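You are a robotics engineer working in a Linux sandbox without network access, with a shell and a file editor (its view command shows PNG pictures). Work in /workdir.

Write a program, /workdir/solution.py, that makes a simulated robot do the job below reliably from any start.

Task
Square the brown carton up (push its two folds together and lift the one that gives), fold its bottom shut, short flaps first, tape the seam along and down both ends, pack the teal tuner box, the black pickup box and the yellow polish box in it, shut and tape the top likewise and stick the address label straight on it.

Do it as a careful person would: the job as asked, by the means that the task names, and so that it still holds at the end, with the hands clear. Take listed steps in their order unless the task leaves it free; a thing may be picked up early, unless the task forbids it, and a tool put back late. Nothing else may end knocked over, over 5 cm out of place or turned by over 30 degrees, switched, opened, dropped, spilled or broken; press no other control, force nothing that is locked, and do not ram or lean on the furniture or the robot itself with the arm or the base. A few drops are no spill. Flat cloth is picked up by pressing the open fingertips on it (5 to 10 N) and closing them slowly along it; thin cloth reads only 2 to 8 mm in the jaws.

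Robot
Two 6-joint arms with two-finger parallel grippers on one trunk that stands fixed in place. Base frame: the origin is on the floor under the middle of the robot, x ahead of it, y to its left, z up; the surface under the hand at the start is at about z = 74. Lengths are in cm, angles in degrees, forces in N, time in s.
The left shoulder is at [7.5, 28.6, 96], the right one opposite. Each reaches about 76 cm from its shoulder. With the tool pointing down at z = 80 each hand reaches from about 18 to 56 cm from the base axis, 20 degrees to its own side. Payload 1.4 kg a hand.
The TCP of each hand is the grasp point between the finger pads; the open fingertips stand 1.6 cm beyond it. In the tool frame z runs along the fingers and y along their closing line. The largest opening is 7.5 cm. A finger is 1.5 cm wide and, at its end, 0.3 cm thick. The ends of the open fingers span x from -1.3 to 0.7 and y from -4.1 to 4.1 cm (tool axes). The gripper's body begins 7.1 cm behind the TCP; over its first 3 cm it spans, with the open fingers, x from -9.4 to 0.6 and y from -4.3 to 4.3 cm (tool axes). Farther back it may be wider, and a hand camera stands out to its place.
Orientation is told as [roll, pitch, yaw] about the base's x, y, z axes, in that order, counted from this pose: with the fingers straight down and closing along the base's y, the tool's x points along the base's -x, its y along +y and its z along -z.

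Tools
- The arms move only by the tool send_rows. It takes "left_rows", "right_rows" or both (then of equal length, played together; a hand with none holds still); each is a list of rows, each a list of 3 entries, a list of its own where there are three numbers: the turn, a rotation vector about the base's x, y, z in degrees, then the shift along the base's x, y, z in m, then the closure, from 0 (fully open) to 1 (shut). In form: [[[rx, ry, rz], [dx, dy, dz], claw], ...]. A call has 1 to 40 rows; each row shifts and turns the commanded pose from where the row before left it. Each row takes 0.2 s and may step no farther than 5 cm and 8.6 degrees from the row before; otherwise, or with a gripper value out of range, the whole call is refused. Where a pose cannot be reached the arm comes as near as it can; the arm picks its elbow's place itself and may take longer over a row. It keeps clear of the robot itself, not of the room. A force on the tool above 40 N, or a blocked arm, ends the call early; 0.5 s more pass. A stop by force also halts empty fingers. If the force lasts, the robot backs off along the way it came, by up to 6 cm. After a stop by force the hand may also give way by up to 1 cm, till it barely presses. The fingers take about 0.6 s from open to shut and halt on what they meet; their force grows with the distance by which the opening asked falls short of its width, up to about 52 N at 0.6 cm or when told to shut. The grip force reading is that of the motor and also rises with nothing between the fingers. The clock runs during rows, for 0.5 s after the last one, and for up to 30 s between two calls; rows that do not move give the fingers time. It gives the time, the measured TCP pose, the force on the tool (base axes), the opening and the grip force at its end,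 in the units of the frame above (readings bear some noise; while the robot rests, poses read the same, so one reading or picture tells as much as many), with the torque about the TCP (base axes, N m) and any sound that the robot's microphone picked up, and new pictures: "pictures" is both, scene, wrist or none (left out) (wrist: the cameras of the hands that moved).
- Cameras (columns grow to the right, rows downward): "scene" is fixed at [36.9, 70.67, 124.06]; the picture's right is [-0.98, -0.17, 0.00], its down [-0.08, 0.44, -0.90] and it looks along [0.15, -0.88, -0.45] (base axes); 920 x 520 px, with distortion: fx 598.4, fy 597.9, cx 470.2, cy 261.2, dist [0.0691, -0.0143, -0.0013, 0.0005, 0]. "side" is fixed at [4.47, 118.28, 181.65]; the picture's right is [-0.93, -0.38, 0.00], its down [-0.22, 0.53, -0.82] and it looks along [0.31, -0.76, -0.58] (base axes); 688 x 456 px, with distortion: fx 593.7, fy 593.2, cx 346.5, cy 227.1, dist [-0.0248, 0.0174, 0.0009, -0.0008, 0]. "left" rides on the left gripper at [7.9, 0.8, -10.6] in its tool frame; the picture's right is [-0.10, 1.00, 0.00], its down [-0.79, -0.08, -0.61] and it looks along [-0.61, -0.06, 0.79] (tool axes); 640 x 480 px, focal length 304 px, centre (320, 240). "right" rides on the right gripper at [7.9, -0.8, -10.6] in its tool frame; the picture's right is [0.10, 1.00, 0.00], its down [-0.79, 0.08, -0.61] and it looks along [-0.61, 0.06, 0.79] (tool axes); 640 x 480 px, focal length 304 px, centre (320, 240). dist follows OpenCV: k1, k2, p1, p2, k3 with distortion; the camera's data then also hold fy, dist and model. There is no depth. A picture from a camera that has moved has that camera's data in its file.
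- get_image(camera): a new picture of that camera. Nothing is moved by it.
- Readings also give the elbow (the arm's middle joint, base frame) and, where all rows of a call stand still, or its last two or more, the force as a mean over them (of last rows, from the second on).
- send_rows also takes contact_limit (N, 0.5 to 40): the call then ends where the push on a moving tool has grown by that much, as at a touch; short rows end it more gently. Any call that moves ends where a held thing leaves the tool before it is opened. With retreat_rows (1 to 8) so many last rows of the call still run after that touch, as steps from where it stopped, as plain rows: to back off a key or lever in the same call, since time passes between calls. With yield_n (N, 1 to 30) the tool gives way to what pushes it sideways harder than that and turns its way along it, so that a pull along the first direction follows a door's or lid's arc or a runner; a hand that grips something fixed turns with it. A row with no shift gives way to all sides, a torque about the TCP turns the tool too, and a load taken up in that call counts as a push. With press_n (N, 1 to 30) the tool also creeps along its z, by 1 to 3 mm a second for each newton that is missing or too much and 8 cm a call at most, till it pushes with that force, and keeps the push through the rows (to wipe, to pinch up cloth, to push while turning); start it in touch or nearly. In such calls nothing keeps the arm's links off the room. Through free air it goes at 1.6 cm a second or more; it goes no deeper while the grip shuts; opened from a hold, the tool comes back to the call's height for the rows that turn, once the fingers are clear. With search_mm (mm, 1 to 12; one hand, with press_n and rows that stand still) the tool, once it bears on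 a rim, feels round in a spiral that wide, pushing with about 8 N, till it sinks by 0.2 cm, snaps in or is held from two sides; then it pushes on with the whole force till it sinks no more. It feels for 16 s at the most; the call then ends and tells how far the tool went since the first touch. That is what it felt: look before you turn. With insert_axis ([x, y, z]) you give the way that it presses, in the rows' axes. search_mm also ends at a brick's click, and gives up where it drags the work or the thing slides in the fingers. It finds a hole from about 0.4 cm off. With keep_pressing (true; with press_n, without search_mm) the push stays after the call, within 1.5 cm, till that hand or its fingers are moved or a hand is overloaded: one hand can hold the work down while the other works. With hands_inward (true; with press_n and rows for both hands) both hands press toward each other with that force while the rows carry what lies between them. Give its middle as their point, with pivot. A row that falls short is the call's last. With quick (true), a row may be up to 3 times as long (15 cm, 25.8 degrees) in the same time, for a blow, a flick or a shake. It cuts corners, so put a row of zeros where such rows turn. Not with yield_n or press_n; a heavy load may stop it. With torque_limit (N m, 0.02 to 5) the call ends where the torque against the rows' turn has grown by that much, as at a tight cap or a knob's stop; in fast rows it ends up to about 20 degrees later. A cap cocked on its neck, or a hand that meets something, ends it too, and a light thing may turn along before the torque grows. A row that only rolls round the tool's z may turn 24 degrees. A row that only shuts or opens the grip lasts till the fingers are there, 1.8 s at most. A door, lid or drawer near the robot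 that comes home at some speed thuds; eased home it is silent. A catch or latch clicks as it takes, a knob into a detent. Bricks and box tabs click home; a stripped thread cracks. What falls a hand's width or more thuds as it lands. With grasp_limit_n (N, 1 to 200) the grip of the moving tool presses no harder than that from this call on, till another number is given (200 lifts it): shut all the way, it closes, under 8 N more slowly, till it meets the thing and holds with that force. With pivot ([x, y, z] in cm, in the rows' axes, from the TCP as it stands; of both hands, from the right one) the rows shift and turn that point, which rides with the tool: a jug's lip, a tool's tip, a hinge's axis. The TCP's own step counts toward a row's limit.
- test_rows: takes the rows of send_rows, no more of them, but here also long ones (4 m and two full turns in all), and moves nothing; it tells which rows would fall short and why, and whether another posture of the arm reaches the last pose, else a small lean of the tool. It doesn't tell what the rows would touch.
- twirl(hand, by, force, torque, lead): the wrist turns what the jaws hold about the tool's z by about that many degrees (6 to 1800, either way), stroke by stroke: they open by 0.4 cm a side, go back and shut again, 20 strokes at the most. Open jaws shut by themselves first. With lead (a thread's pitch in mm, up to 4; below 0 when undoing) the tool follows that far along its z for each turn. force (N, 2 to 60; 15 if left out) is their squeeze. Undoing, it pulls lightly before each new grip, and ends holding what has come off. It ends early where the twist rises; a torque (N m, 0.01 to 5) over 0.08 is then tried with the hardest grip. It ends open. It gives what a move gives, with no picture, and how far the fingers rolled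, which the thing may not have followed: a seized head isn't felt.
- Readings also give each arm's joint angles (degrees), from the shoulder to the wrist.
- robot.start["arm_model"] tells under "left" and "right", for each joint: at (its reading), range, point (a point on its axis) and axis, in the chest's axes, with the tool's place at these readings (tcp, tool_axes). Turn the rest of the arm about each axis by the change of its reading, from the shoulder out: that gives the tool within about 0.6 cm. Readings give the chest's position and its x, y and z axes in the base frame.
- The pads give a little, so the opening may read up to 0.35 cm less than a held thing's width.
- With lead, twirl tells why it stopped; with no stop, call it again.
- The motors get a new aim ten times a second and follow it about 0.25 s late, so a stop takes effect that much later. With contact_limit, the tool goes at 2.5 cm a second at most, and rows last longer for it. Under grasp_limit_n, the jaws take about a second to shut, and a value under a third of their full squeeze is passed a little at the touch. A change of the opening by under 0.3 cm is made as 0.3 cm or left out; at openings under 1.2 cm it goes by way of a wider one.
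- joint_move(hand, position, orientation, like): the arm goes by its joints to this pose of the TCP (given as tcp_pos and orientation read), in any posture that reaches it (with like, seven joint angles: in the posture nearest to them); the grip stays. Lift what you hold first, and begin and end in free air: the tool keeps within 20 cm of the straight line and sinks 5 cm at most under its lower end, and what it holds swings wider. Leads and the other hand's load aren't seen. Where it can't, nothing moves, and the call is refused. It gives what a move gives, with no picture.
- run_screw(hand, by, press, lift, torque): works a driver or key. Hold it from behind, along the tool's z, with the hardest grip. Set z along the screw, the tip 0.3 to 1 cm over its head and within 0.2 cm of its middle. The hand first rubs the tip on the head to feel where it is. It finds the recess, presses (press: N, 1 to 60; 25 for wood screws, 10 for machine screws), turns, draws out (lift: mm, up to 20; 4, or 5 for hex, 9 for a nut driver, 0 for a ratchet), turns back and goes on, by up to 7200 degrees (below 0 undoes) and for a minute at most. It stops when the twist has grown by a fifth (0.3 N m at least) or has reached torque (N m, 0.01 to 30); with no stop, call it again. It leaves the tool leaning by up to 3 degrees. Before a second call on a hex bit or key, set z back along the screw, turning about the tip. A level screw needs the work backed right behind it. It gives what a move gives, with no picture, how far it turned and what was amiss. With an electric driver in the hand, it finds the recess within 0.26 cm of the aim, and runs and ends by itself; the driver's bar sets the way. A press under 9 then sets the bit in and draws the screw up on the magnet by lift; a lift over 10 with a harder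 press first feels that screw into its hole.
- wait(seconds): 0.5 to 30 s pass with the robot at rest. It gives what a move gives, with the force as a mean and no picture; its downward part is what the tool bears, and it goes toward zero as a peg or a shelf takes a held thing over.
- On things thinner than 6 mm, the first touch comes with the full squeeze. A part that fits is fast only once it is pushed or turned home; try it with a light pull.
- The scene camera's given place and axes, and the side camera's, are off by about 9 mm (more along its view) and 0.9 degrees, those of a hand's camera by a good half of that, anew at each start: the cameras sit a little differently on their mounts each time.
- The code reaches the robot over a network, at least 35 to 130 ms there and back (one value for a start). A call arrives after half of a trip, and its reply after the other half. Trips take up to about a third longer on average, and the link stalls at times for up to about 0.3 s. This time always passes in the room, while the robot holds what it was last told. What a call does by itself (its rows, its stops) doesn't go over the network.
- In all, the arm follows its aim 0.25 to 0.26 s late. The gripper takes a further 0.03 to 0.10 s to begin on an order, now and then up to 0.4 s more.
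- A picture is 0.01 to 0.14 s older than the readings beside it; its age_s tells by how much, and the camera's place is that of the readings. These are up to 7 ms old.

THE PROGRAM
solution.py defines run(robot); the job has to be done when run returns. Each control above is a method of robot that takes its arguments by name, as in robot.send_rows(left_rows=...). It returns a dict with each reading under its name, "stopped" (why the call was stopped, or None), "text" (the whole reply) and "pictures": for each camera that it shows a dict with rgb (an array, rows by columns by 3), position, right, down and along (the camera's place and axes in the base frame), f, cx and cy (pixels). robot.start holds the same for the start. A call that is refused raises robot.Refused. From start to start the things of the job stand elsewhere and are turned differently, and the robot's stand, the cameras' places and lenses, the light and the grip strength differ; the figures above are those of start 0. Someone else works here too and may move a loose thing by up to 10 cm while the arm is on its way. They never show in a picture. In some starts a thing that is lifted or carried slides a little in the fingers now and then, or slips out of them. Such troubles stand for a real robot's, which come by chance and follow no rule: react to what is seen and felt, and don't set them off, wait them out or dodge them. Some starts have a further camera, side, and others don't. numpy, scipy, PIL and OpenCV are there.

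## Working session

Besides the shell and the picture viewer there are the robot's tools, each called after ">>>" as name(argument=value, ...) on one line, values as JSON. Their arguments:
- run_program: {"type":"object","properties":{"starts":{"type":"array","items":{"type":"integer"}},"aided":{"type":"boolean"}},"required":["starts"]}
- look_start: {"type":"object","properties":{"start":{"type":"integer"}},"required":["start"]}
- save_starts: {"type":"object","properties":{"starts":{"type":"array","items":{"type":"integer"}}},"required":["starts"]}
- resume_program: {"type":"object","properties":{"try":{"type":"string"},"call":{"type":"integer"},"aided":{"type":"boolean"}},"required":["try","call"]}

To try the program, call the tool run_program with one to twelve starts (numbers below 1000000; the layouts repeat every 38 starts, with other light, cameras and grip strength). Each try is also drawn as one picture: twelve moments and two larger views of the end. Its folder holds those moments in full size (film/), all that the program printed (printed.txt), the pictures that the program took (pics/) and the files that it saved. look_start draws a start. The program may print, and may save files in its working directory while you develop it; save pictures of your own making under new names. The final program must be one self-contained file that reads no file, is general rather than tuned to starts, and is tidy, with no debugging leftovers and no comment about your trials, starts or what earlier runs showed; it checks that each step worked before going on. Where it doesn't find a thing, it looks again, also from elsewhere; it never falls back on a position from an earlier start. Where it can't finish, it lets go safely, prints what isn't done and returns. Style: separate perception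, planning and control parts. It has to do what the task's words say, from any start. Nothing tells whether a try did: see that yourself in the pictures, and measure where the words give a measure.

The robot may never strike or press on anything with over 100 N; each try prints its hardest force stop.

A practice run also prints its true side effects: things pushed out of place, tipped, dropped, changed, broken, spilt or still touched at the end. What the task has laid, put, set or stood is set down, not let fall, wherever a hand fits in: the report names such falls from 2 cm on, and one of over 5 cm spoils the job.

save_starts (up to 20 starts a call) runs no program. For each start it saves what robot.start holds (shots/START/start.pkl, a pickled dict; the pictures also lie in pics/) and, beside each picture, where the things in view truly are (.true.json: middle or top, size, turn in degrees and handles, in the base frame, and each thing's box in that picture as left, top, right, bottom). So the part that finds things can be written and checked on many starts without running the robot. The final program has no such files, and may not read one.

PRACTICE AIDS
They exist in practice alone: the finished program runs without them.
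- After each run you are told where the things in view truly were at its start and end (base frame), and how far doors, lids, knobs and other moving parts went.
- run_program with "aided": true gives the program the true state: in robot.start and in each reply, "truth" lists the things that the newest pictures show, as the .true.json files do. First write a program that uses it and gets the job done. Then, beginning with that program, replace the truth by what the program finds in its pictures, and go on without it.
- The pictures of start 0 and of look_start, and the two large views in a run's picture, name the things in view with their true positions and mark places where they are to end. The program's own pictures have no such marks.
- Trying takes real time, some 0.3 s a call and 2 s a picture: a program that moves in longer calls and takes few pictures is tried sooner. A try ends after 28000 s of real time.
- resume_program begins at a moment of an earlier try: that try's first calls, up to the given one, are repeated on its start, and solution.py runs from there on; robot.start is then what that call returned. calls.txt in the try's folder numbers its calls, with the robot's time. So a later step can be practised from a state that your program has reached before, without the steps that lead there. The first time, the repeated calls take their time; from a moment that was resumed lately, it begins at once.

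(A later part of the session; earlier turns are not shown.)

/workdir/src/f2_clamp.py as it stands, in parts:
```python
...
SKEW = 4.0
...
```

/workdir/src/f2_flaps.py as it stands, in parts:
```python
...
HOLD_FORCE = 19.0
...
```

```bash
cd /workdir && ls && cat b.sh && wc -l src/*.py 2>/dev/null; ls exp | tail -30
```

```text
__pycache__
b.sh
build.sh
crop.py
dev.py
ed.py
exp
l.sh
last.sh
lg.sh
log.txt
lt.sh
m.sh
mock.py
mock_more.py
mont.py
pics
q.sh
runs
shots
solution.py
src
start0
tools_summary.py
#!/bin/bash
cd /workdir; ./build.sh src/a_kin.py src/b_body.py src/c_calib.py src/c_view.py src/d_things.py src/e_fit.py src/e_things.py src/f_plan.py src/f2_*.py src/g_ctl.py src/g_eyes.py src/h[0-9]_*.py src/x_dev.py "$@"
   158 src/a_kin.py
    94 src/b_body.py
   180 src/c_calib.py
   101 src/c_view.py
    82 src/d_things.py
   100 src/e_fit.py
   141 src/e_things.py
    88 src/f2_asquare.py
   127 src/f2_boxes.py
    72 src/f2_clamp.py
    95 src/f2_flaps.py
   115 src/f2_gun.py
   188 src/f_plan.py
   166 src/g_ctl.py
   143 src/g_eyes.py
   133 src/h1_carton.py
    69 src/h2_folding.py
    81 src/h3_taping.py
    90 src/h4_packing.py
    55 src/h9_job.py
   104 src/x_dev.py
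  2382 total
e31.py
e32.py
e33.py
e34.py
e35.py
e36.py
e37.py
e38.py
e4.py
e40.py
e41.py
e42.py
e5.py
e6.py
e7.py
e8.py
e9.py
flipsearch.py
gunsearch.py
last_patch.py
lib1.py
lib2.py
lib3.py
lib4.py
lib5.py
pinch1.py
scan3.py
scan4.py
src_ctx10
tubefit.py
```

```bash
cd /workdir
cat src/a_kin.py src/b_body.py src/d_things.py
```

```text
import functools
import itertools
import math
import numpy as np
import cv2
from scipy.spatial.distance import cdist
from scipy.spatial.transform import Rotation
from scipy.optimize import least_squares

# ---------------------------------------------------------------- geometry

X, Y, Z = np.eye(3)
TABLE_Z = 74.0
TOOL_DOWN = np.diag([-1.0, 1.0, -1.0])


def vec(*values):
    return np.array(values, float)


def unit(v):
    return np.asarray(v, float) / np.linalg.norm(v)


def turn(axis, degrees):
    x, y, z = axis
    n = math.sqrt(x * x + y * y + z * z)
    x, y, z = x / n, y / n, z / n
    c, s = math.cos(math.radians(degrees)), math.sin(math.radians(degrees))
    k = 1 - c
    return np.array([[c + x * x * k, x * y * k - z * s, x * z * k + y * s],
                     [x * y * k + z * s, c + y * y * k, y * z * k - x * s],
                     [x * z * k - y * s, y * z * k + x * s, c + z * z * k]])


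def rotvec(R):
    return Rotation.from_matrix(R).as_rotvec(degrees=True)


def from_rotvec(v):
    return Rotation.from_rotvec(v, degrees=True).as_matrix()


def from_rpy(rpy):
    return Rotation.from_euler("xyz", rpy, degrees=True).as_matrix() @ TOOL_DOWN


def to_rpy(R):
    return Rotation.from_matrix(R @ TOOL_DOWN).as_euler("xyz", degrees=True)


def tool_axes(along, camera_side):
    """Tool orientation with the fingers along one direction and the camera toward another."""
    z = unit(along)
    x = unit(camera_side - z * np.dot(camera_side, z))
    return np.column_stack([x, np.cross(z, x), z])


def wrap(degrees, period=360.0):
    return (degrees + period / 2) % period - period / 2


class Pose:
    """A rigid frame: position in cm and rotation matrix."""

    def __init__(self, p=(0, 0, 0), R=None):
        self.p = np.array(p, float)
        self.R = np.eye(3) if R is None else np.array(R, float)

    def __matmul__(self, other):
        return Pose(self.p + self.R @ other.p, self.R @ other.R)

    def __call__(self, *points):
        pts = np.asarray(points[0] if len(points) == 1 else points, float)
        return pts @ self.R.T + self.p

    def inv(self):
        return Pose(-self.R.T @ self.p, self.R.T)

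    def shifted(self, d):
        return Pose(self.p + d, self.R)

    def advanced(self, d):
        return Pose(self.p + self.R[:, 2] * d, self.R)

    def turned(self, axis, degrees, about=None):
        T = turn(axis, degrees)
        about = self.p if about is None else about
        return Pose(about + T @ (self.p - about), T @ self.R)

    def toward(self, other, s):
        return Pose(self.p + s * (other.p - self.p), from_rotvec(s * rotvec(other.R @ self.R.T)) @ self.R)

    def gap(self, other):
        return np.linalg.norm(self.p - other.p), np.linalg.norm(rotvec(other.R @ self.R.T))

    @property
    def yaw(self):
        return math.degrees(math.atan2(self.R[1, 0], self.R[0, 0]))


# ---------------------------------------------------------------- arm kinematics

JOINT_LOW = vec(-148, -88, 2, -88, 2, -118)
JOINT_HIGH = vec(173, 118, 175, 88, 178, 118)
SHOULDER_OUT, SHOULDER_Z, UPPER_ARM, FOREARM, FOREARM_BEND, WRIST_LINK = 2.0, 96.0, 26.4, 25.22, 13.76, 7.4
WRIST_IN_TOOL = vec(-4.4, 0.0, -16.65)
SIDE = {"left": 1.0, "right": -1.0}


def arm_base(hand):
    return vec(6.0, 30.0 * SIDE[hand], SHOULDER_Z)


def arm_points(hand, q):
    """Shoulder, elbow, the two wrist joints and the tool pose at the joint angles q."""
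    s = SIDE[hand]
    heading = turn(Z, -s * q[0])
    shoulder = arm_base(hand) + heading @ X * SHOULDER_OUT
    elbow = shoulder + heading @ turn(Y, q[1]) @ Z * UPPER_ARM
    wrist = elbow + heading @ turn(Y, q[1] + q[2] - FOREARM_BEND) @ Z * FOREARM
    link = heading @ turn(Y, q[1] + q[2] + q[3])
    centre = wrist + link @ Z * WRIST_LINK
    R = link @ turn(X, -s * (q[4] - 90)) @ turn(Z, -s * q[5])
    return shoulder, elbow, wrist, centre, Pose(centre - R @ WRIST_IN_TOOL, R)


def forward(hand, q):
    return arm_points(hand, q)[-1]


def solve_arm(hand, pose):
    """Joint angles of the elbow-up posture that comes nearest to a tool pose, and the cm of reach that are left."""
    s = SIDE[hand]
    w = pose(WRIST_IN_TOOL) - arm_base(hand)
    azimuth = math.degrees(math.atan2(w[1], w[0]))
    local = turn(Z, -azimuth) @ pose.R
    pitch = math.degrees(math.atan2(local[0, 2], local[2, 2])) % 360
    rest = turn(Y, -pitch) @ local
    swing = math.degrees(math.atan2(-rest[1, 2], rest[2, 2]))
    roll = math.degrees(math.atan2(-rest[0, 1], rest[0, 0]))
    r = math.hypot(w[0], w[1]) - SHOULDER_OUT - WRIST_LINK * math.sin(math.radians(pitch))
    h = w[2] - WRIST_LINK * math.cos(math.radians(pitch))
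    c = max(-1.0, min(0.985, (r * r + h * h - UPPER_ARM ** 2 - FOREARM ** 2) / (2 * UPPER_ARM * FOREARM)))
    bend = math.acos(c)
    q2 = math.degrees(math.atan2(r, h) - math.atan2(FOREARM * math.sin(bend), UPPER_ARM + FOREARM * c))
    q3 = math.degrees(bend) + FOREARM_BEND
    return vec(-s * azimuth, q2, q3, pitch - q2 - q3, 90 - s * swing, -s * roll), UPPER_ARM + FOREARM - math.hypot(r, h)


def inverse(hand, pose):
    return solve_arm(hand, pose)[0]


def joint_margin(hand, pose):
    """Degrees by which a pose stays inside the joint ranges (5 for each cm of reach left); negative beyond them."""
    q, reach = solve_arm(hand, pose)
    return float(min((q - JOINT_LOW).min(), (JOINT_HIGH - q).min(), 5 * reach))


# ---------------------------------------------------------------- the robot's shape

FINGER_PROFILE = vec((-6.6, -5.0, -3.5, -2.1, -0.8, 0.4, 1.6), (-9.5, -7.6, -5.6, -4.3, -3.0, -2.1, -1.3),
                     (2.4, 2.2, 1.6, 1.1, 0.63, 0.45, 0.25))
FINGER_SECTIONS = [(z, *(np.interp(z, FINGER_PROFILE[0], row) for row in FINGER_PROFILE[1:])) for z in np.linspace(1.6, -6.6, 12)]
FINGER_OUTLINE = np.array([(x, side * depth, z, side / 2) for z, low, thick in FINGER_SECTIONS
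                           for x in np.linspace(low, 0.7, int(2.6 - low / 4)) for depth in (0.0, thick) for side in (-1, 1)])
HOUSING = np.array(
    [(x, y, z) for x in np.linspace(-9.4, 0.6, 9) for y in np.linspace(-4.3, 4.3, 8) for z in (-7.1, -8.6, -10.1)
     if abs(y) > 4 or abs(x + 4.4) > 4]
    + [(-4.4 + 3 * math.cos(a), 3 * math.sin(a), z) for a in np.arange(8) * math.pi / 4 for z in (-12.5, -15, -17.5, -20)]
    + [(x, y, z) for x, z in ((9.6, -11.0), (8.3, -9.5), (8.3, -12.6), (6.8, -11.0)) for y in (-1.8, -0.6, 0.6, 1.8)]
    + [(x, 0.0, -11.0) for x in (1.8, 3.0, 4.2, 5.4)])
HAND_BULK = np.array([(-6.5, 0, -8.6, 4.6), (-2.0, 0, -8.6, 4.6), (-4.4, 0, -14, 3.5), (8.3, 0, -11, 2.3), (4, 0, -11, 2)])
FOREARM_BULK = np.array([(0, y, 0, 5.0) for y in (-3.8, 0, 3.8)] + [(-6, y, 2.5, 3.4) for y in (-1.5, 1.5)]
                        + [(-6, 0, z, 3.5) for z in (6, 9, 12, 15, 18, 21)])
WRIST_BULK = np.array([(0, 0, 0, 4.2), (-3, 0, 4, 3.6), (0, 0, WRIST_LINK, 3.3), (-4, 0, WRIST_LINK, 3.5), (-7, 0, WRIST_LINK, 3.6)])
FULL_GAP = 7.5
FINGERTIP = vec(-0.3, 0.0, 1.6)
FINGER_TAPER = np.maximum(1.0, 6.0 / (1.601 - FINGER_OUTLINE[:, 2]))


class Block:
    """An oriented box: the pose of its middle and its size."""

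    def __init__(self, pose, size):
        self.pose = pose
        self.size = np.array(size, float)

    def on(self, pose):
        return type(self)(pose @ self.pose, self.size)

    def corners(self):
        return self.pose(np.array(list(itertools.product((-0.5, 0.5), repeat=3))) * self.size)

    def distances(self, points):
        """Signed distances of points."""
        d = np.abs((points - self.pose.p) @ self.pose.R) - self.size / 2
        return np.sqrt((np.maximum(d, 0) ** 2).sum(axis=-1)) + np.minimum(d.max(axis=-1), 0)

    def crossed(self, points, eye):
        """Whether the block lies between points and an eye."""
        start, half = (points - self.pose.p) @ self.pose.R, np.maximum(self.size / 2 - 0.03, 0.005)
        way = (eye - self.pose.p) @ self.pose.R - start + 1e-9
        near, far = (-np.sign(way) * half - start) / way, (np.sign(way) * half - start) / way
        return np.maximum(near.max(axis=1), 0) < np.minimum(far.min(axis=1), 1)


class Drum(Block):
    """The cylinder that stands in a block."""

    def distances(self, points):
        local = (points - self.pose.p) @ self.pose.R
        out, up = np.hypot(local[..., 0], local[..., 1]) - self.size[0] / 2, np.abs(local[..., 2]) - self.size[2] / 2
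        return np.hypot(np.maximum(out, 0), np.maximum(up, 0)) + np.minimum(np.maximum(out, up), 0)


CARRIAGE = Block(Pose((-4.3, 0, -8.15)), (10.2, 10.6, 3.7))


def placed(balls, pose):
    return np.column_stack([pose(balls[:, :3]), balls[:, 3]])


class Posture:
    """An arm at given joint angles: its outline, and balls that fill it."""

    def __init__(self, hand, q, gap, load=None):
        self.hand, self.q = hand, q
        shoulder, elbow, wrist, centre, self.tool = arm_points(hand, q)
        forearm = Pose(elbow, turn(Z, -SIDE[hand] * q[0]) @ turn(Y, q[1] + q[2]))
        link = Pose(wrist, forearm.R @ turn(Y, q[3]))
        links = np.vstack([placed(FOREARM_BULK, forearm), placed(WRIST_BULK, link)])
        fingers = FINGER_OUTLINE[:, :3] + np.outer(FINGER_OUTLINE[:, 3], Y * gap)
        points = self.tool(np.vstack([fingers, HOUSING]))
        load = np.zeros((0, 4)) if load is None else load
        hand_balls, load = placed(HAND_BULK, self.tool), placed(load, self.tool)
        self.upper_arm = np.array([(*(shoulder + (elbow - shoulder) * t), 4.0) for t in np.linspace(-0.2, 0.9, 9)])
        self.outline = np.vstack([np.column_stack([points, np.zeros(len(points))]), links, load])
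        self.front = np.vstack([np.column_stack([points[:len(fingers)], np.full(len(fingers), 0.1)]), hand_balls, load])
        self.bulk = np.vstack([self.front, links, self.upper_arm])


class Sweep:
    """The space that an arm fills in several postures."""

    def __init__(self, postures):
        self.bulk = np.vstack([posture.bulk for posture in postures])


def ball_gap(some, others):
    return float((cdist(some[:, :3], others[:, :3]) - some[:, None, 3] - others[None, :, 3]).min())


# ---------------------------------------------------------------- the things' shapes

CARTON, GUN, LABEL = "brown carton", "tape gun", "address label"
CARD = 0.34
FLAP = 8.1
WALL_HALF = vec(11.17, 8.17)
HINGE_HEIGHT = (4.7, 5.1)
SHUT_HEIGHT = HINGE_HEIGHT[1] + CARD / 2
OPEN_HEIGHT = HINGE_HEIGHT[1] + FLAP
LEFT_FOLD, CREASE, RIGHT_FOLD = -11.0, 11.0, 27.0
FLAT_CARTON = Block(Pose(((LEFT_FOLD + RIGHT_FOLD) / 2, 0, 0.6)), (RIGHT_FOLD - LEFT_FOLD, 2 * OPEN_HEIGHT, 1.2))


class Carton:
    """The opened carton. Its frame lies in the middle of the walls, x along the seam and z toward the upper end.
    With shear, the long wall on the side of y is ahead of the other."""

    def __init__(self, pose, shear=0.0, below=OPEN_HEIGHT):
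        self.pose, self.shear, self.below = pose, shear, below

    @property
    def ground(self):
        return self.pose @ Pose(-Z * self.below)

    def wall(self, axis, side):
        """Frame in the middle of a wall, y upward and z out of it. Axis 0 has the short walls."""
        skew = turn(Z, -self.shear)
        middle, out = (X * side * WALL_HALF[0], skew @ X * side) if axis == 0 else (skew @ Y * side * WALL_HALF[1], Y * side)
        return self.pose @ Pose(middle, np.column_stack([np.cross(Z, out), Z, out]))

    def flap(self, axis, side, angle):
        """Frame on an upper flap's hinge, y along the flap and z out of its outer face."""
        return self.wall(axis, side) @ Pose(Y * HINGE_HEIGHT[axis], turn(X, -angle))

    def flap_block(self, axis, side, angle):
        return Block(self.flap(axis, side, angle) @ Pose((0, FLAP / 2, 0)), (2 * WALL_HALF[1 - axis] - 2 * CARD, FLAP, CARD))

    def wall_block(self, axis, side):
        """A wall, with its lower flap while that is open."""
        low = min(self.below, HINGE_HEIGHT[axis] + FLAP)
        return Block(self.wall(axis, side) @ Pose(Y * (HINGE_HEIGHT[axis] - low) / 2), (2 * WALL_HALF[1 - axis], HINGE_HEIGHT[axis] + low, CARD))

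    def blocks(self, short=0.0, long=0.0):
        """Walls and upper flaps, these folded in by the given angles (one for both, or one for each side)."""
        return [block for axis, angles in enumerate((short, long)) for side, angle in zip((1, -1), np.broadcast_to(angles, 2))
                for block in (self.wall_block(axis, side), self.flap_block(axis, side, angle))]

    def hull(self, above=OPEN_HEIGHT):
        size = 2 * WALL_HALF + CARD + (2 * WALL_HALF[1] * abs(math.sin(math.radians(self.shear))), 0)
        return Block(self.pose @ Pose((0, 0, (above - self.below) / 2)), (*size, above + self.below))


def standing(frame, below, shear=0.0):
    """The carton as it stands on a level frame."""
    return Carton(frame @ Pose(Z * below), shear, below)


def lying(frame, shear=0.0):
    """The carton as it lies on its front wall, its middle over a level frame. Its bottom is the upper end."""
    return Carton(frame @ Pose(Z * (WALL_HALF[1] * math.cos(math.radians(shear)) + CARD / 2), turn(X, 90)), shear)


ROLL = vec(3.7, 0.9, 0.0)
ROLLER = vec(14.15, -5.05, 0.0)
ROLLER_RADIUS = 1.2
GUN_WIDTH = 5.8
GUN_WEIGHT = 3.0
GUN_MIDDLE = vec(0.5, -1.0, 0.0)
HANDLE_Y = -1.7
GUN_BALLS = np.array([(*(ROLL + turn(Z, a) @ X * 3.3 + Z * z), 2.1) for a in range(0, 360, 45) for z in (-1, 1)]
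                     + [(x, HANDLE_Y, 0, 1.7) for x in (-14, -11.5, -9, -6.5, -4)]
                     + [(x, y, z, 1.3) for x, y in ((14.15, -5.05), (12.7, -2.8), (10.5, -4)) for z in (-1.6, 1.6)])
GUN_BLOCKS = [Drum(Pose(ROLL - Z * 0.2), (10.8, 10.8, 5.4)), Block(Pose((11.8, -3.6, -0.2)), (7.2, 5.4, 5.4)),
              Block(Pose((2, -2.5, -2.4)), (12, 5, 1)), Block(Pose((-8.7, HANDLE_Y, 0)), (13, 2.1, 3.0))]

BOXES = {"teal tuner box": vec(11.0, 5.5, 4.0), "black pickup box": vec(11.5, 5.0, 3.5), "yellow polish box": vec(8.5, 4.0, 3.5)}
LABEL_SIZE = vec(11.4, 7.6, 0.02)
LABEL_HEIGHT = 7.5
FEEDER = Block(Pose((2.8, 0, -3.8)), (10.8, 11.6, 7.4))
LEAFLET = Block(Pose(R=turn(Y, 30)) @ Pose((0.2, 0, 15.4)), (0.4, 42, 30))
```

```bash
cd /workdir && cat src/f_plan.py src/g_ctl.py
```

```text
# ---------------------------------------------------------------- planning: room for the arms

JOINT_STIFFNESS = vec(330, 380, 400, 18, 11.5, 11.5)
JOINT_GIVE = np.degrees(1 / JOINT_STIFFNESS) + GEAR_GIVE
WAY_LOW, WAY_HIGH = vec(-90, -50, 30, -85, 6, -114), vec(130, 114, 171, 85, 174, 114)


class Trouble(Exception):
    """A step could not be done."""


class Aim:
    """Where a tool is to be, with what force one of its points is to push there, and how wide its jaws stand."""

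    def __init__(self, pose, push=(0, 0, 0), point=FINGERTIP, gap=None):
        self.pose, self.push, self.point, self.gap = pose, np.array(push, float), np.array(point, float), gap

    @classmethod
    def at(cls, place, axes, point=FINGERTIP, push=(0, 0, 0), gap=None):
        return cls(Pose(place - axes @ point, axes), push, point, gap)

    @property
    def place(self):
        return self.pose(self.point)

    def changed(self, **parts):
        return Aim(**{**vars(self), **parts})

    def away(self, shift):
        """The same aim, shifted and pushing on nothing."""
        return self.changed(pose=self.pose.shifted(shift), push=(0, 0, 0))

    def toward(self, other, s):
        def between(a, b):
            return a + s * (b - a)

        gap = other.gap if self.gap is None or other.gap is None else between(self.gap, other.gap)
        return Aim.at(between(self.place, other.place), self.pose.toward(other.pose, s).R, between(self.point, other.point),
                      between(self.push, other.push), gap)

    def posture(self, hand, load=None):
        return Posture(hand, inverse(hand, self.pose), self.gap or 0.0, load)

    def margin(self, hand):
        """Degrees by which the joints stay inside their ranges, also with what they have to be commanded on for the push."""
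        margin = joint_margin(hand, self.pose)
        if margin < 0 or not self.push.any():
            return margin
        q = inverse(hand, self.pose)
        q = q + joint_torques(hand, q, self.push, self.place) * JOINT_GIVE
        return min(margin, (q - JOINT_LOW).min() + 3, (JOINT_HIGH - q).min() + 3)


class Room:
    """The obstacles round the arms, and free ways between them."""

    def __init__(self):
        self.blocks = {"robot": [Block(Pose((-2, 0, 86)), (37, 120, 7)), Block(Pose((0, 0, 100)), (12, 12, 120))],
                       "table": [Block(Pose((60, 0, TABLE_Z - 20)), (200, 200, 40))]}
        self.random = np.random.default_rng(0)

    def put(self, name, pose):
        self.blocks[name] = [block.on(pose) for block in THINGS[name].blocks]

    def having(self, name, blocks):
        """Another room, in which one thing takes up other blocks."""
        room = Room()
        room.blocks = {**self.blocks, name: blocks}
        return room

    def bound(self, table, leaflet, gun):
        """Notes the wall at the table's right end, the instruction board, and the other work that lies beyond the tape gun."""
        near, right, _ = table.corners()[0]
        beyond = Pose((near + 33, gun.p[1] + 59, TABLE_Z))
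        self.blocks["surroundings"] = [Block(Pose((50, right - 21, 100)), (200, 40, 200)), Block(beyond, (66, 100, 8)),
                                       Block(leaflet @ LEAFLET.pose @ Pose(X * 3), LEAFLET.size + X * 6),
                                       Block(beyond @ LEAFLET.pose @ Pose(X * 3), (6, 100, 30))]

    def obstacles(self, ignore=()):
        return [block for name, blocks in self.blocks.items() if name not in ignore for block in blocks]

    def space(self, points, ignore=()):
        """Least distance of some points from what stands on and about the table."""
        return float(min(block.distances(points).min() for block in self.obstacles(("table", *ignore))))

    def clearance(self, posture, other=None, ignore=(), touched=()):
        """Least distance of an arm from the obstacles, itself and the other arm. Fingertips may meet touched blocks."""
        points, radii = posture.outline[:, :3], posture.outline[:, 3]
        gaps = [(block.distances(points) - radii).min() for block in self.obstacles(ignore)]
        for block in touched:
            distances = block.distances(points) - radii
            distances[:len(FINGER_TAPER)] = np.where(FINGER_TAPER > 10, 10, distances[:len(FINGER_TAPER)] * FINGER_TAPER)
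            gaps.append(distances.min())
        gaps.append(ball_gap(posture.front, posture.upper_arm) - 1.5)
        if other is not None:
            gaps.append(ball_gap(posture.bulk, other.bulk))
        return float(min(gaps))

    def ease(self, hand, aim, other=None, load=None, ignore=(), touched=()):
        """How well an arm takes an aim: its clearance in cm, or less where a joint nears its end."""
        reach = aim.margin(hand) / 5
        if reach < 0.6:
            return reach - 5
        room = self.clearance(aim.posture(hand, load), other, ignore, touched)
        return min(reach, room, 3.0) + 0.05 * min(reach, 7.0) + 0.05 * min(room, 6.0)

    def rank(self, hand, options, others=None, load=None, ignore=(), touched=None, least=0.8, enough=4.0):
        """Of options (penalty, aims in a list or in named stages) the one that the arm takes with most ease: that ease and its aims."""
        best, chosen = -math.inf, (-math.inf, None)
        for penalty, stages in options:
            worst, aims = enough, sum(stages.values(), []) if isinstance(stages, dict) else stages
            for k in sorted(range(len(aims)), key=lambda k: -abs(2 * k - len(aims))):
                if worst - penalty <= best or worst < least:
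                    break
                other = others[k] if isinstance(others, list) else others
                worst = min(worst, self.ease(hand, aims[k], other, load, ignore, touched[k] if touched else ()))
            if worst - penalty > best and worst >= least:
                best, chosen = worst - penalty, (worst, stages)
        return chosen

    def choose(self, hand, options, *others, **conditions):
        aims = self.rank(hand, options, *others, **conditions)[1]
        if aims is None:
            raise Trouble(f"the {hand} hand has no room to work")
        return aims

    def route(self, hand, start, goal, gap, other=None, load=None, ignore=()):
        """Joint angles of the corners of a free way from start to goal; it keeps a margin, less so near its ends."""
        def room_at(q):
            return self.clearance(Posture(hand, q, gap, load), other, ignore)

        def free(a, b, margin):
            count = int(np.abs(b - a).max() / 3) + 1
            for k in sorted(range(1, count + 1), key=lambda k: -(k & -k)):
                q = a + (b - a) * k / count
                if room_at(q) < min([margin] + [have + margin / 30 * np.abs(q - end).max() for end, have in ends]):
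                    return False
            return True

        ends = [(q, room_at(q) - 0.2) for q in (start, goal)]
        for margin in (2.5, 1.4, 0.6):
            way = self.explore(hand, start, goal, functools.partial(free, margin=margin))
            if way:
                return way
        raise Trouble(f"no free way for the {hand} arm")

    def explore(self, hand, start, goal, free):
        """Grows a tree of free steps from each end till they meet."""
        if free(start, goal):
            return [goal]
        trees = [[(start, None)], [(goal, None)]]
        for attempt in range(1000):
            tree, facing = trees[attempt % 2], trees[1 - attempt % 2]
            if attempt % 4 < 2:
                node = tree[self.random.integers(len(tree))]
                target = inverse(hand, forward(hand, node[0]).shifted(self.random.normal((0, 0, 5), 4)))
            else:
                target = start + (goal - start) * self.random.random() + self.random.normal(size=6) * (15 + attempt / 20)
                node = min(tree, key=lambda item: np.linalg.norm(item[0] - target))
                target = node[0] + (target - node[0]) * self.random.choice((0.3, 1.0))
            if (np.clip(target, WAY_LOW, WAY_HIGH) != target).any() or not free(node[0], target):
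                continue
            tree.append((target, node))
            nearest = min(facing, key=lambda item: np.linalg.norm(item[0] - target))
            if free(target, nearest[0]):
                way = self.branch(tree[-1])[::-1] + self.branch(nearest)
                return self.shortened(way[::-1] if attempt % 2 else way, free)[1:]
        return None

    @staticmethod
    def branch(node):
        return [node[0]] + (Room.branch(node[1]) if node[1] else [])

    @staticmethod
    def shortened(way, free):
        for _ in range(5):
            k = 1
            while k < len(way) - 1:
                nearer = (2 * way[k] + way[k - 1] + way[k + 1]) / 4
                if free(way[k - 1], way[k + 1]):
                    del way[k]
                    continue
                if free(way[k - 1], nearer) and free(nearer, way[k + 1]):
                    way[k] = nearer
                k += 1
        return way


# ---------------------------------------------------------------- control: moving the arms

OTHER = {"left": "right", "right": "left"}
JOINT_LAG = vec(0.07, 0.12, 0.08, 0.33, 0.27, 0.32)
JOINT_DROOP = vec(-0.07, 0.13, -0.02, -0.04, -0.05, -0.05)


class Arms:
    """Moves both arms in true coordinates, by way of their models."""

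    def __init__(self, robot, room):
        self.robot, self.room, self.reply = robot, room, robot.start
        self.models = {hand: ArmModel(hand) for hand in SIDE}
        self.opening = {hand: self.gap(hand) for hand in SIDE}
        self.load = {hand: None for hand in SIDE}
        self.weight = {hand: (0.0, FINGERTIP) for hand in SIDE}
        self.command, self.aim, self.trim, self.lag = {}, {}, {}, {}
        for hand in SIDE:
            self.rebase(hand)

    def rebase(self, hand):
        """Takes the place where an arm stands as its command."""
        self.command[hand] = Pose(self.reply[hand + "_tcp_pos"], from_rpy(self.reply[hand + "_orientation"]))
        self.aim[hand] = Aim(self.pose(hand), gap=self.opening[hand])
        self.trim[hand], self.lag[hand] = np.zeros(6), np.zeros(6)

    def recalibrate(self, models):
        self.models = models
        for hand in SIDE:
            self.aim[hand] = Aim(self.pose(hand), gap=self.opening[hand])

    def readings(self, hand):
        return np.delete(np.array(self.reply[hand + "_joint angles"], float), 2)

    def pose(self, hand):
        return self.models[hand].tool(self.readings(hand))

    def gap(self, hand):
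        return float(self.reply[hand + "_finger_gap"])

    def force(self, hand):
        return np.array(self.reply[hand + "_force"], float)

    def posture(self, hand):
        return Posture(hand, inverse(hand, self.pose(hand)), self.gap(hand), self.load[hand])

    def carrying(self, hand, q):
        weight, middle = self.weight[hand]
        return joint_torques(hand, q, Z * weight, forward(hand, q)(middle))

    def commands_for(self, hand, track):
        """The poses to command so that the soft, rubbing joints follow a list of aims."""
        commands, last = [self.command[hand]], self.models[hand].readings(self.aim[hand].pose)
        for aim in track:
            q = self.models[hand].readings(aim.pose)
            self.lag[hand], last = np.clip(self.lag[hand] + q - last, -JOINT_LAG, JOINT_LAG), q
            torques = joint_torques(hand, q, aim.push, forward(hand, q)(aim.point)) + self.carrying(hand, q)
            q = q + torques * JOINT_GIVE + self.lag[hand] + self.trim[hand] - JOINT_DROOP
            commands.append(forward(hand, np.clip(q, JOINT_LOW + 0.7, JOINT_HIGH - 0.7)))
        return commands

    def play(self, tracks, **options):
        """Plays lists of aims, one aim a row. Returns whether all rows ran."""
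        commands = {hand: self.commands_for(hand, track) for hand, track in tracks.items()}
        rows = {hand: [] for hand in tracks}
        for k in range(len(next(iter(tracks.values())))):
            steps = {hand: (poses[k + 1].p - poses[k].p, rotvec(poses[k + 1].R @ poses[k].R.T)) for hand, poses in commands.items()}
            parts = int(max(max(np.linalg.norm(shift) / 4.8, np.linalg.norm(spin) / 8.3) for shift, spin in steps.values())) + 1
            for hand, (shift, spin) in steps.items():
                if tracks[hand][k].gap is not None:
                    self.opening[hand] = tracks[hand][k].gap
                claw = float(np.clip(1 - self.opening[hand] / FULL_GAP, 0, 1))
                rows[hand] += [[(spin / parts).tolist(), (shift / parts / 100).tolist(), claw]] * parts
        count = len(next(iter(rows.values())))
        calls = math.ceil(count / 40)
        for k in range(calls):
            part = slice(k * count // calls, (k + 1) * count // calls)
            self.reply = self.robot.send_rows(**{hand + "_rows": rows[hand][part] for hand in rows}, **options)
            if self.reply["stopped"] or "out of reach" in self.reply["text"]:
                for hand in tracks:
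                    self.opening[hand] = FULL_GAP * (1 - rows[hand][part][0][2])
                    self.rebase(hand)
                return False
        for hand, track in tracks.items():
            self.command[hand], self.aim[hand] = commands[hand][-1], track[-1].changed(gap=self.opening[hand])
        return True

    def move(self, goals, pace=2.5, rest=0, **options):
        """Moves along straight lines through a pose or aim, or a list of them, for each hand; pace is in cm a row."""
        goals = {hand: [g if isinstance(g, Aim) else Aim(g) for g in (goal if isinstance(goal, list) else [goal])]
                 for hand, goal in goals.items()}
        tracks = {hand: [self.aim[hand]] for hand in goals}
        for k in range(max(map(len, goals.values()))):
            legs = {hand: (tracks[hand][-1], aims[min(k, len(aims) - 1)]) for hand, aims in goals.items()}
            length = max(max(a.pose.gap(b.pose)[0], a.pose.gap(b.pose)[1] / 3, np.linalg.norm(a.push - b.push) / 5)
                         for a, b in legs.values())
            count = max(1, math.ceil(length / pace))
            for hand, (a, b) in legs.items():
                tracks[hand] += [a.toward(b, (n + 1) / count) for n in range(count)]
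        return self.play({hand: track[1:] + track[-1:] * rest for hand, track in tracks.items()}, **options)

    def grip(self, hand, gap, **options):
        return self.play({hand: [self.aim[hand].changed(gap=gap)] * 2}, **options)

    def withdraw(self, hand, distance):
        """Draws a hand back along its fingers."""
        aim = self.aim[hand]
        return self.move({hand: aim.away(-aim.pose.R[:, 2] * distance)}, 2.0)

    def travel(self, hand, goal, ignore=(), pace=4.0):
        """Takes one arm to an aim by a free way."""
        if joint_margin(hand, goal.pose) < 1:
            raise Trouble(f"a place is out of the {hand} arm's reach")
        for _ in range(2):
            way = [inverse(hand, self.aim[hand].pose)]
            way += self.room.route(hand, way[0], inverse(hand, goal.pose), max(self.gap(hand), goal.gap or 0),
                                   self.posture(OTHER[hand]), self.load[hand], ignore)
            track = []
            for a, b in zip(way, way[1:]):
                shift, spin = forward(hand, a).gap(forward(hand, b))
                count = math.ceil(max(shift * 1.1, spin / 1.9, np.abs(b - a).max() / 2) / pace + 0.01)
                track += [Aim(forward(hand, a + (b - a) * (n + 1) / count)) for n in range(count)]
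            track[len(track) // 3:] = [aim.changed(gap=goal.gap) for aim in track[len(track) // 3:]]
            self.trim[hand] = np.zeros(6)
            if self.play({hand: track + [goal]}):
                return
        raise Trouble(f"the {hand} arm was stopped on its way")

    def place(self, hand):
        return self.pose(hand)(self.aim[hand].point)

    def miss(self, hand):
        return self.place(hand) - self.aim[hand].place

    def relax(self, hand):
        """Stops a hand's push, where it is."""
        self.move({hand: self.aim[hand].away(self.miss(hand))}, 1.0)

    def strain(self, hand):
        q = self.readings(hand)
        carried = np.degrees(self.carrying(hand, q) / JOINT_STIFFNESS)
        return inverse(hand, self.command[hand]) - q - carried - self.trim[hand] - self.lag[hand] + JOINT_DROOP

    def felt(self, hand):
        """The force with which the tool pushes, from how far the joints give way."""
        q = self.readings(hand)
        give = [np.degrees(joint_torques(hand, q, axis, forward(hand, q)(self.aim[hand].point)) / JOINT_STIFFNESS) for axis in (X, Y, Z)]
        return np.linalg.lstsq((np.array(give) / JOINT_LAG).T, self.strain(hand) / JOINT_LAG, rcond=None)[0]

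    def settle(self, *hands, within=0.15):
        """Makes up for what is left of the joints' friction and of a load's weight, in free air."""
        for _ in range(3):
            off = [hand for hand in hands if np.linalg.norm(self.miss(hand)) > within]
            if not off:
                return
            for hand in off:
                miss = inverse(hand, self.aim[hand].pose) - inverse(hand, self.pose(hand))
                self.trim[hand] = np.clip(self.trim[hand] + 0.7 * miss, -3, 3)
            self.play({hand: [self.aim[hand]] for hand in off})

    def look(self, hand, slack=9):
        picture = self.robot.get_image(camera=hand)["pictures"][hand]
        in_the_way = np.vstack([self.posture(OTHER[hand]).bulk, self.posture(hand).upper_arm])
        return View(hand, picture, self.readings(hand), self.gap(hand), self.models[hand], in_the_way, slack)
```

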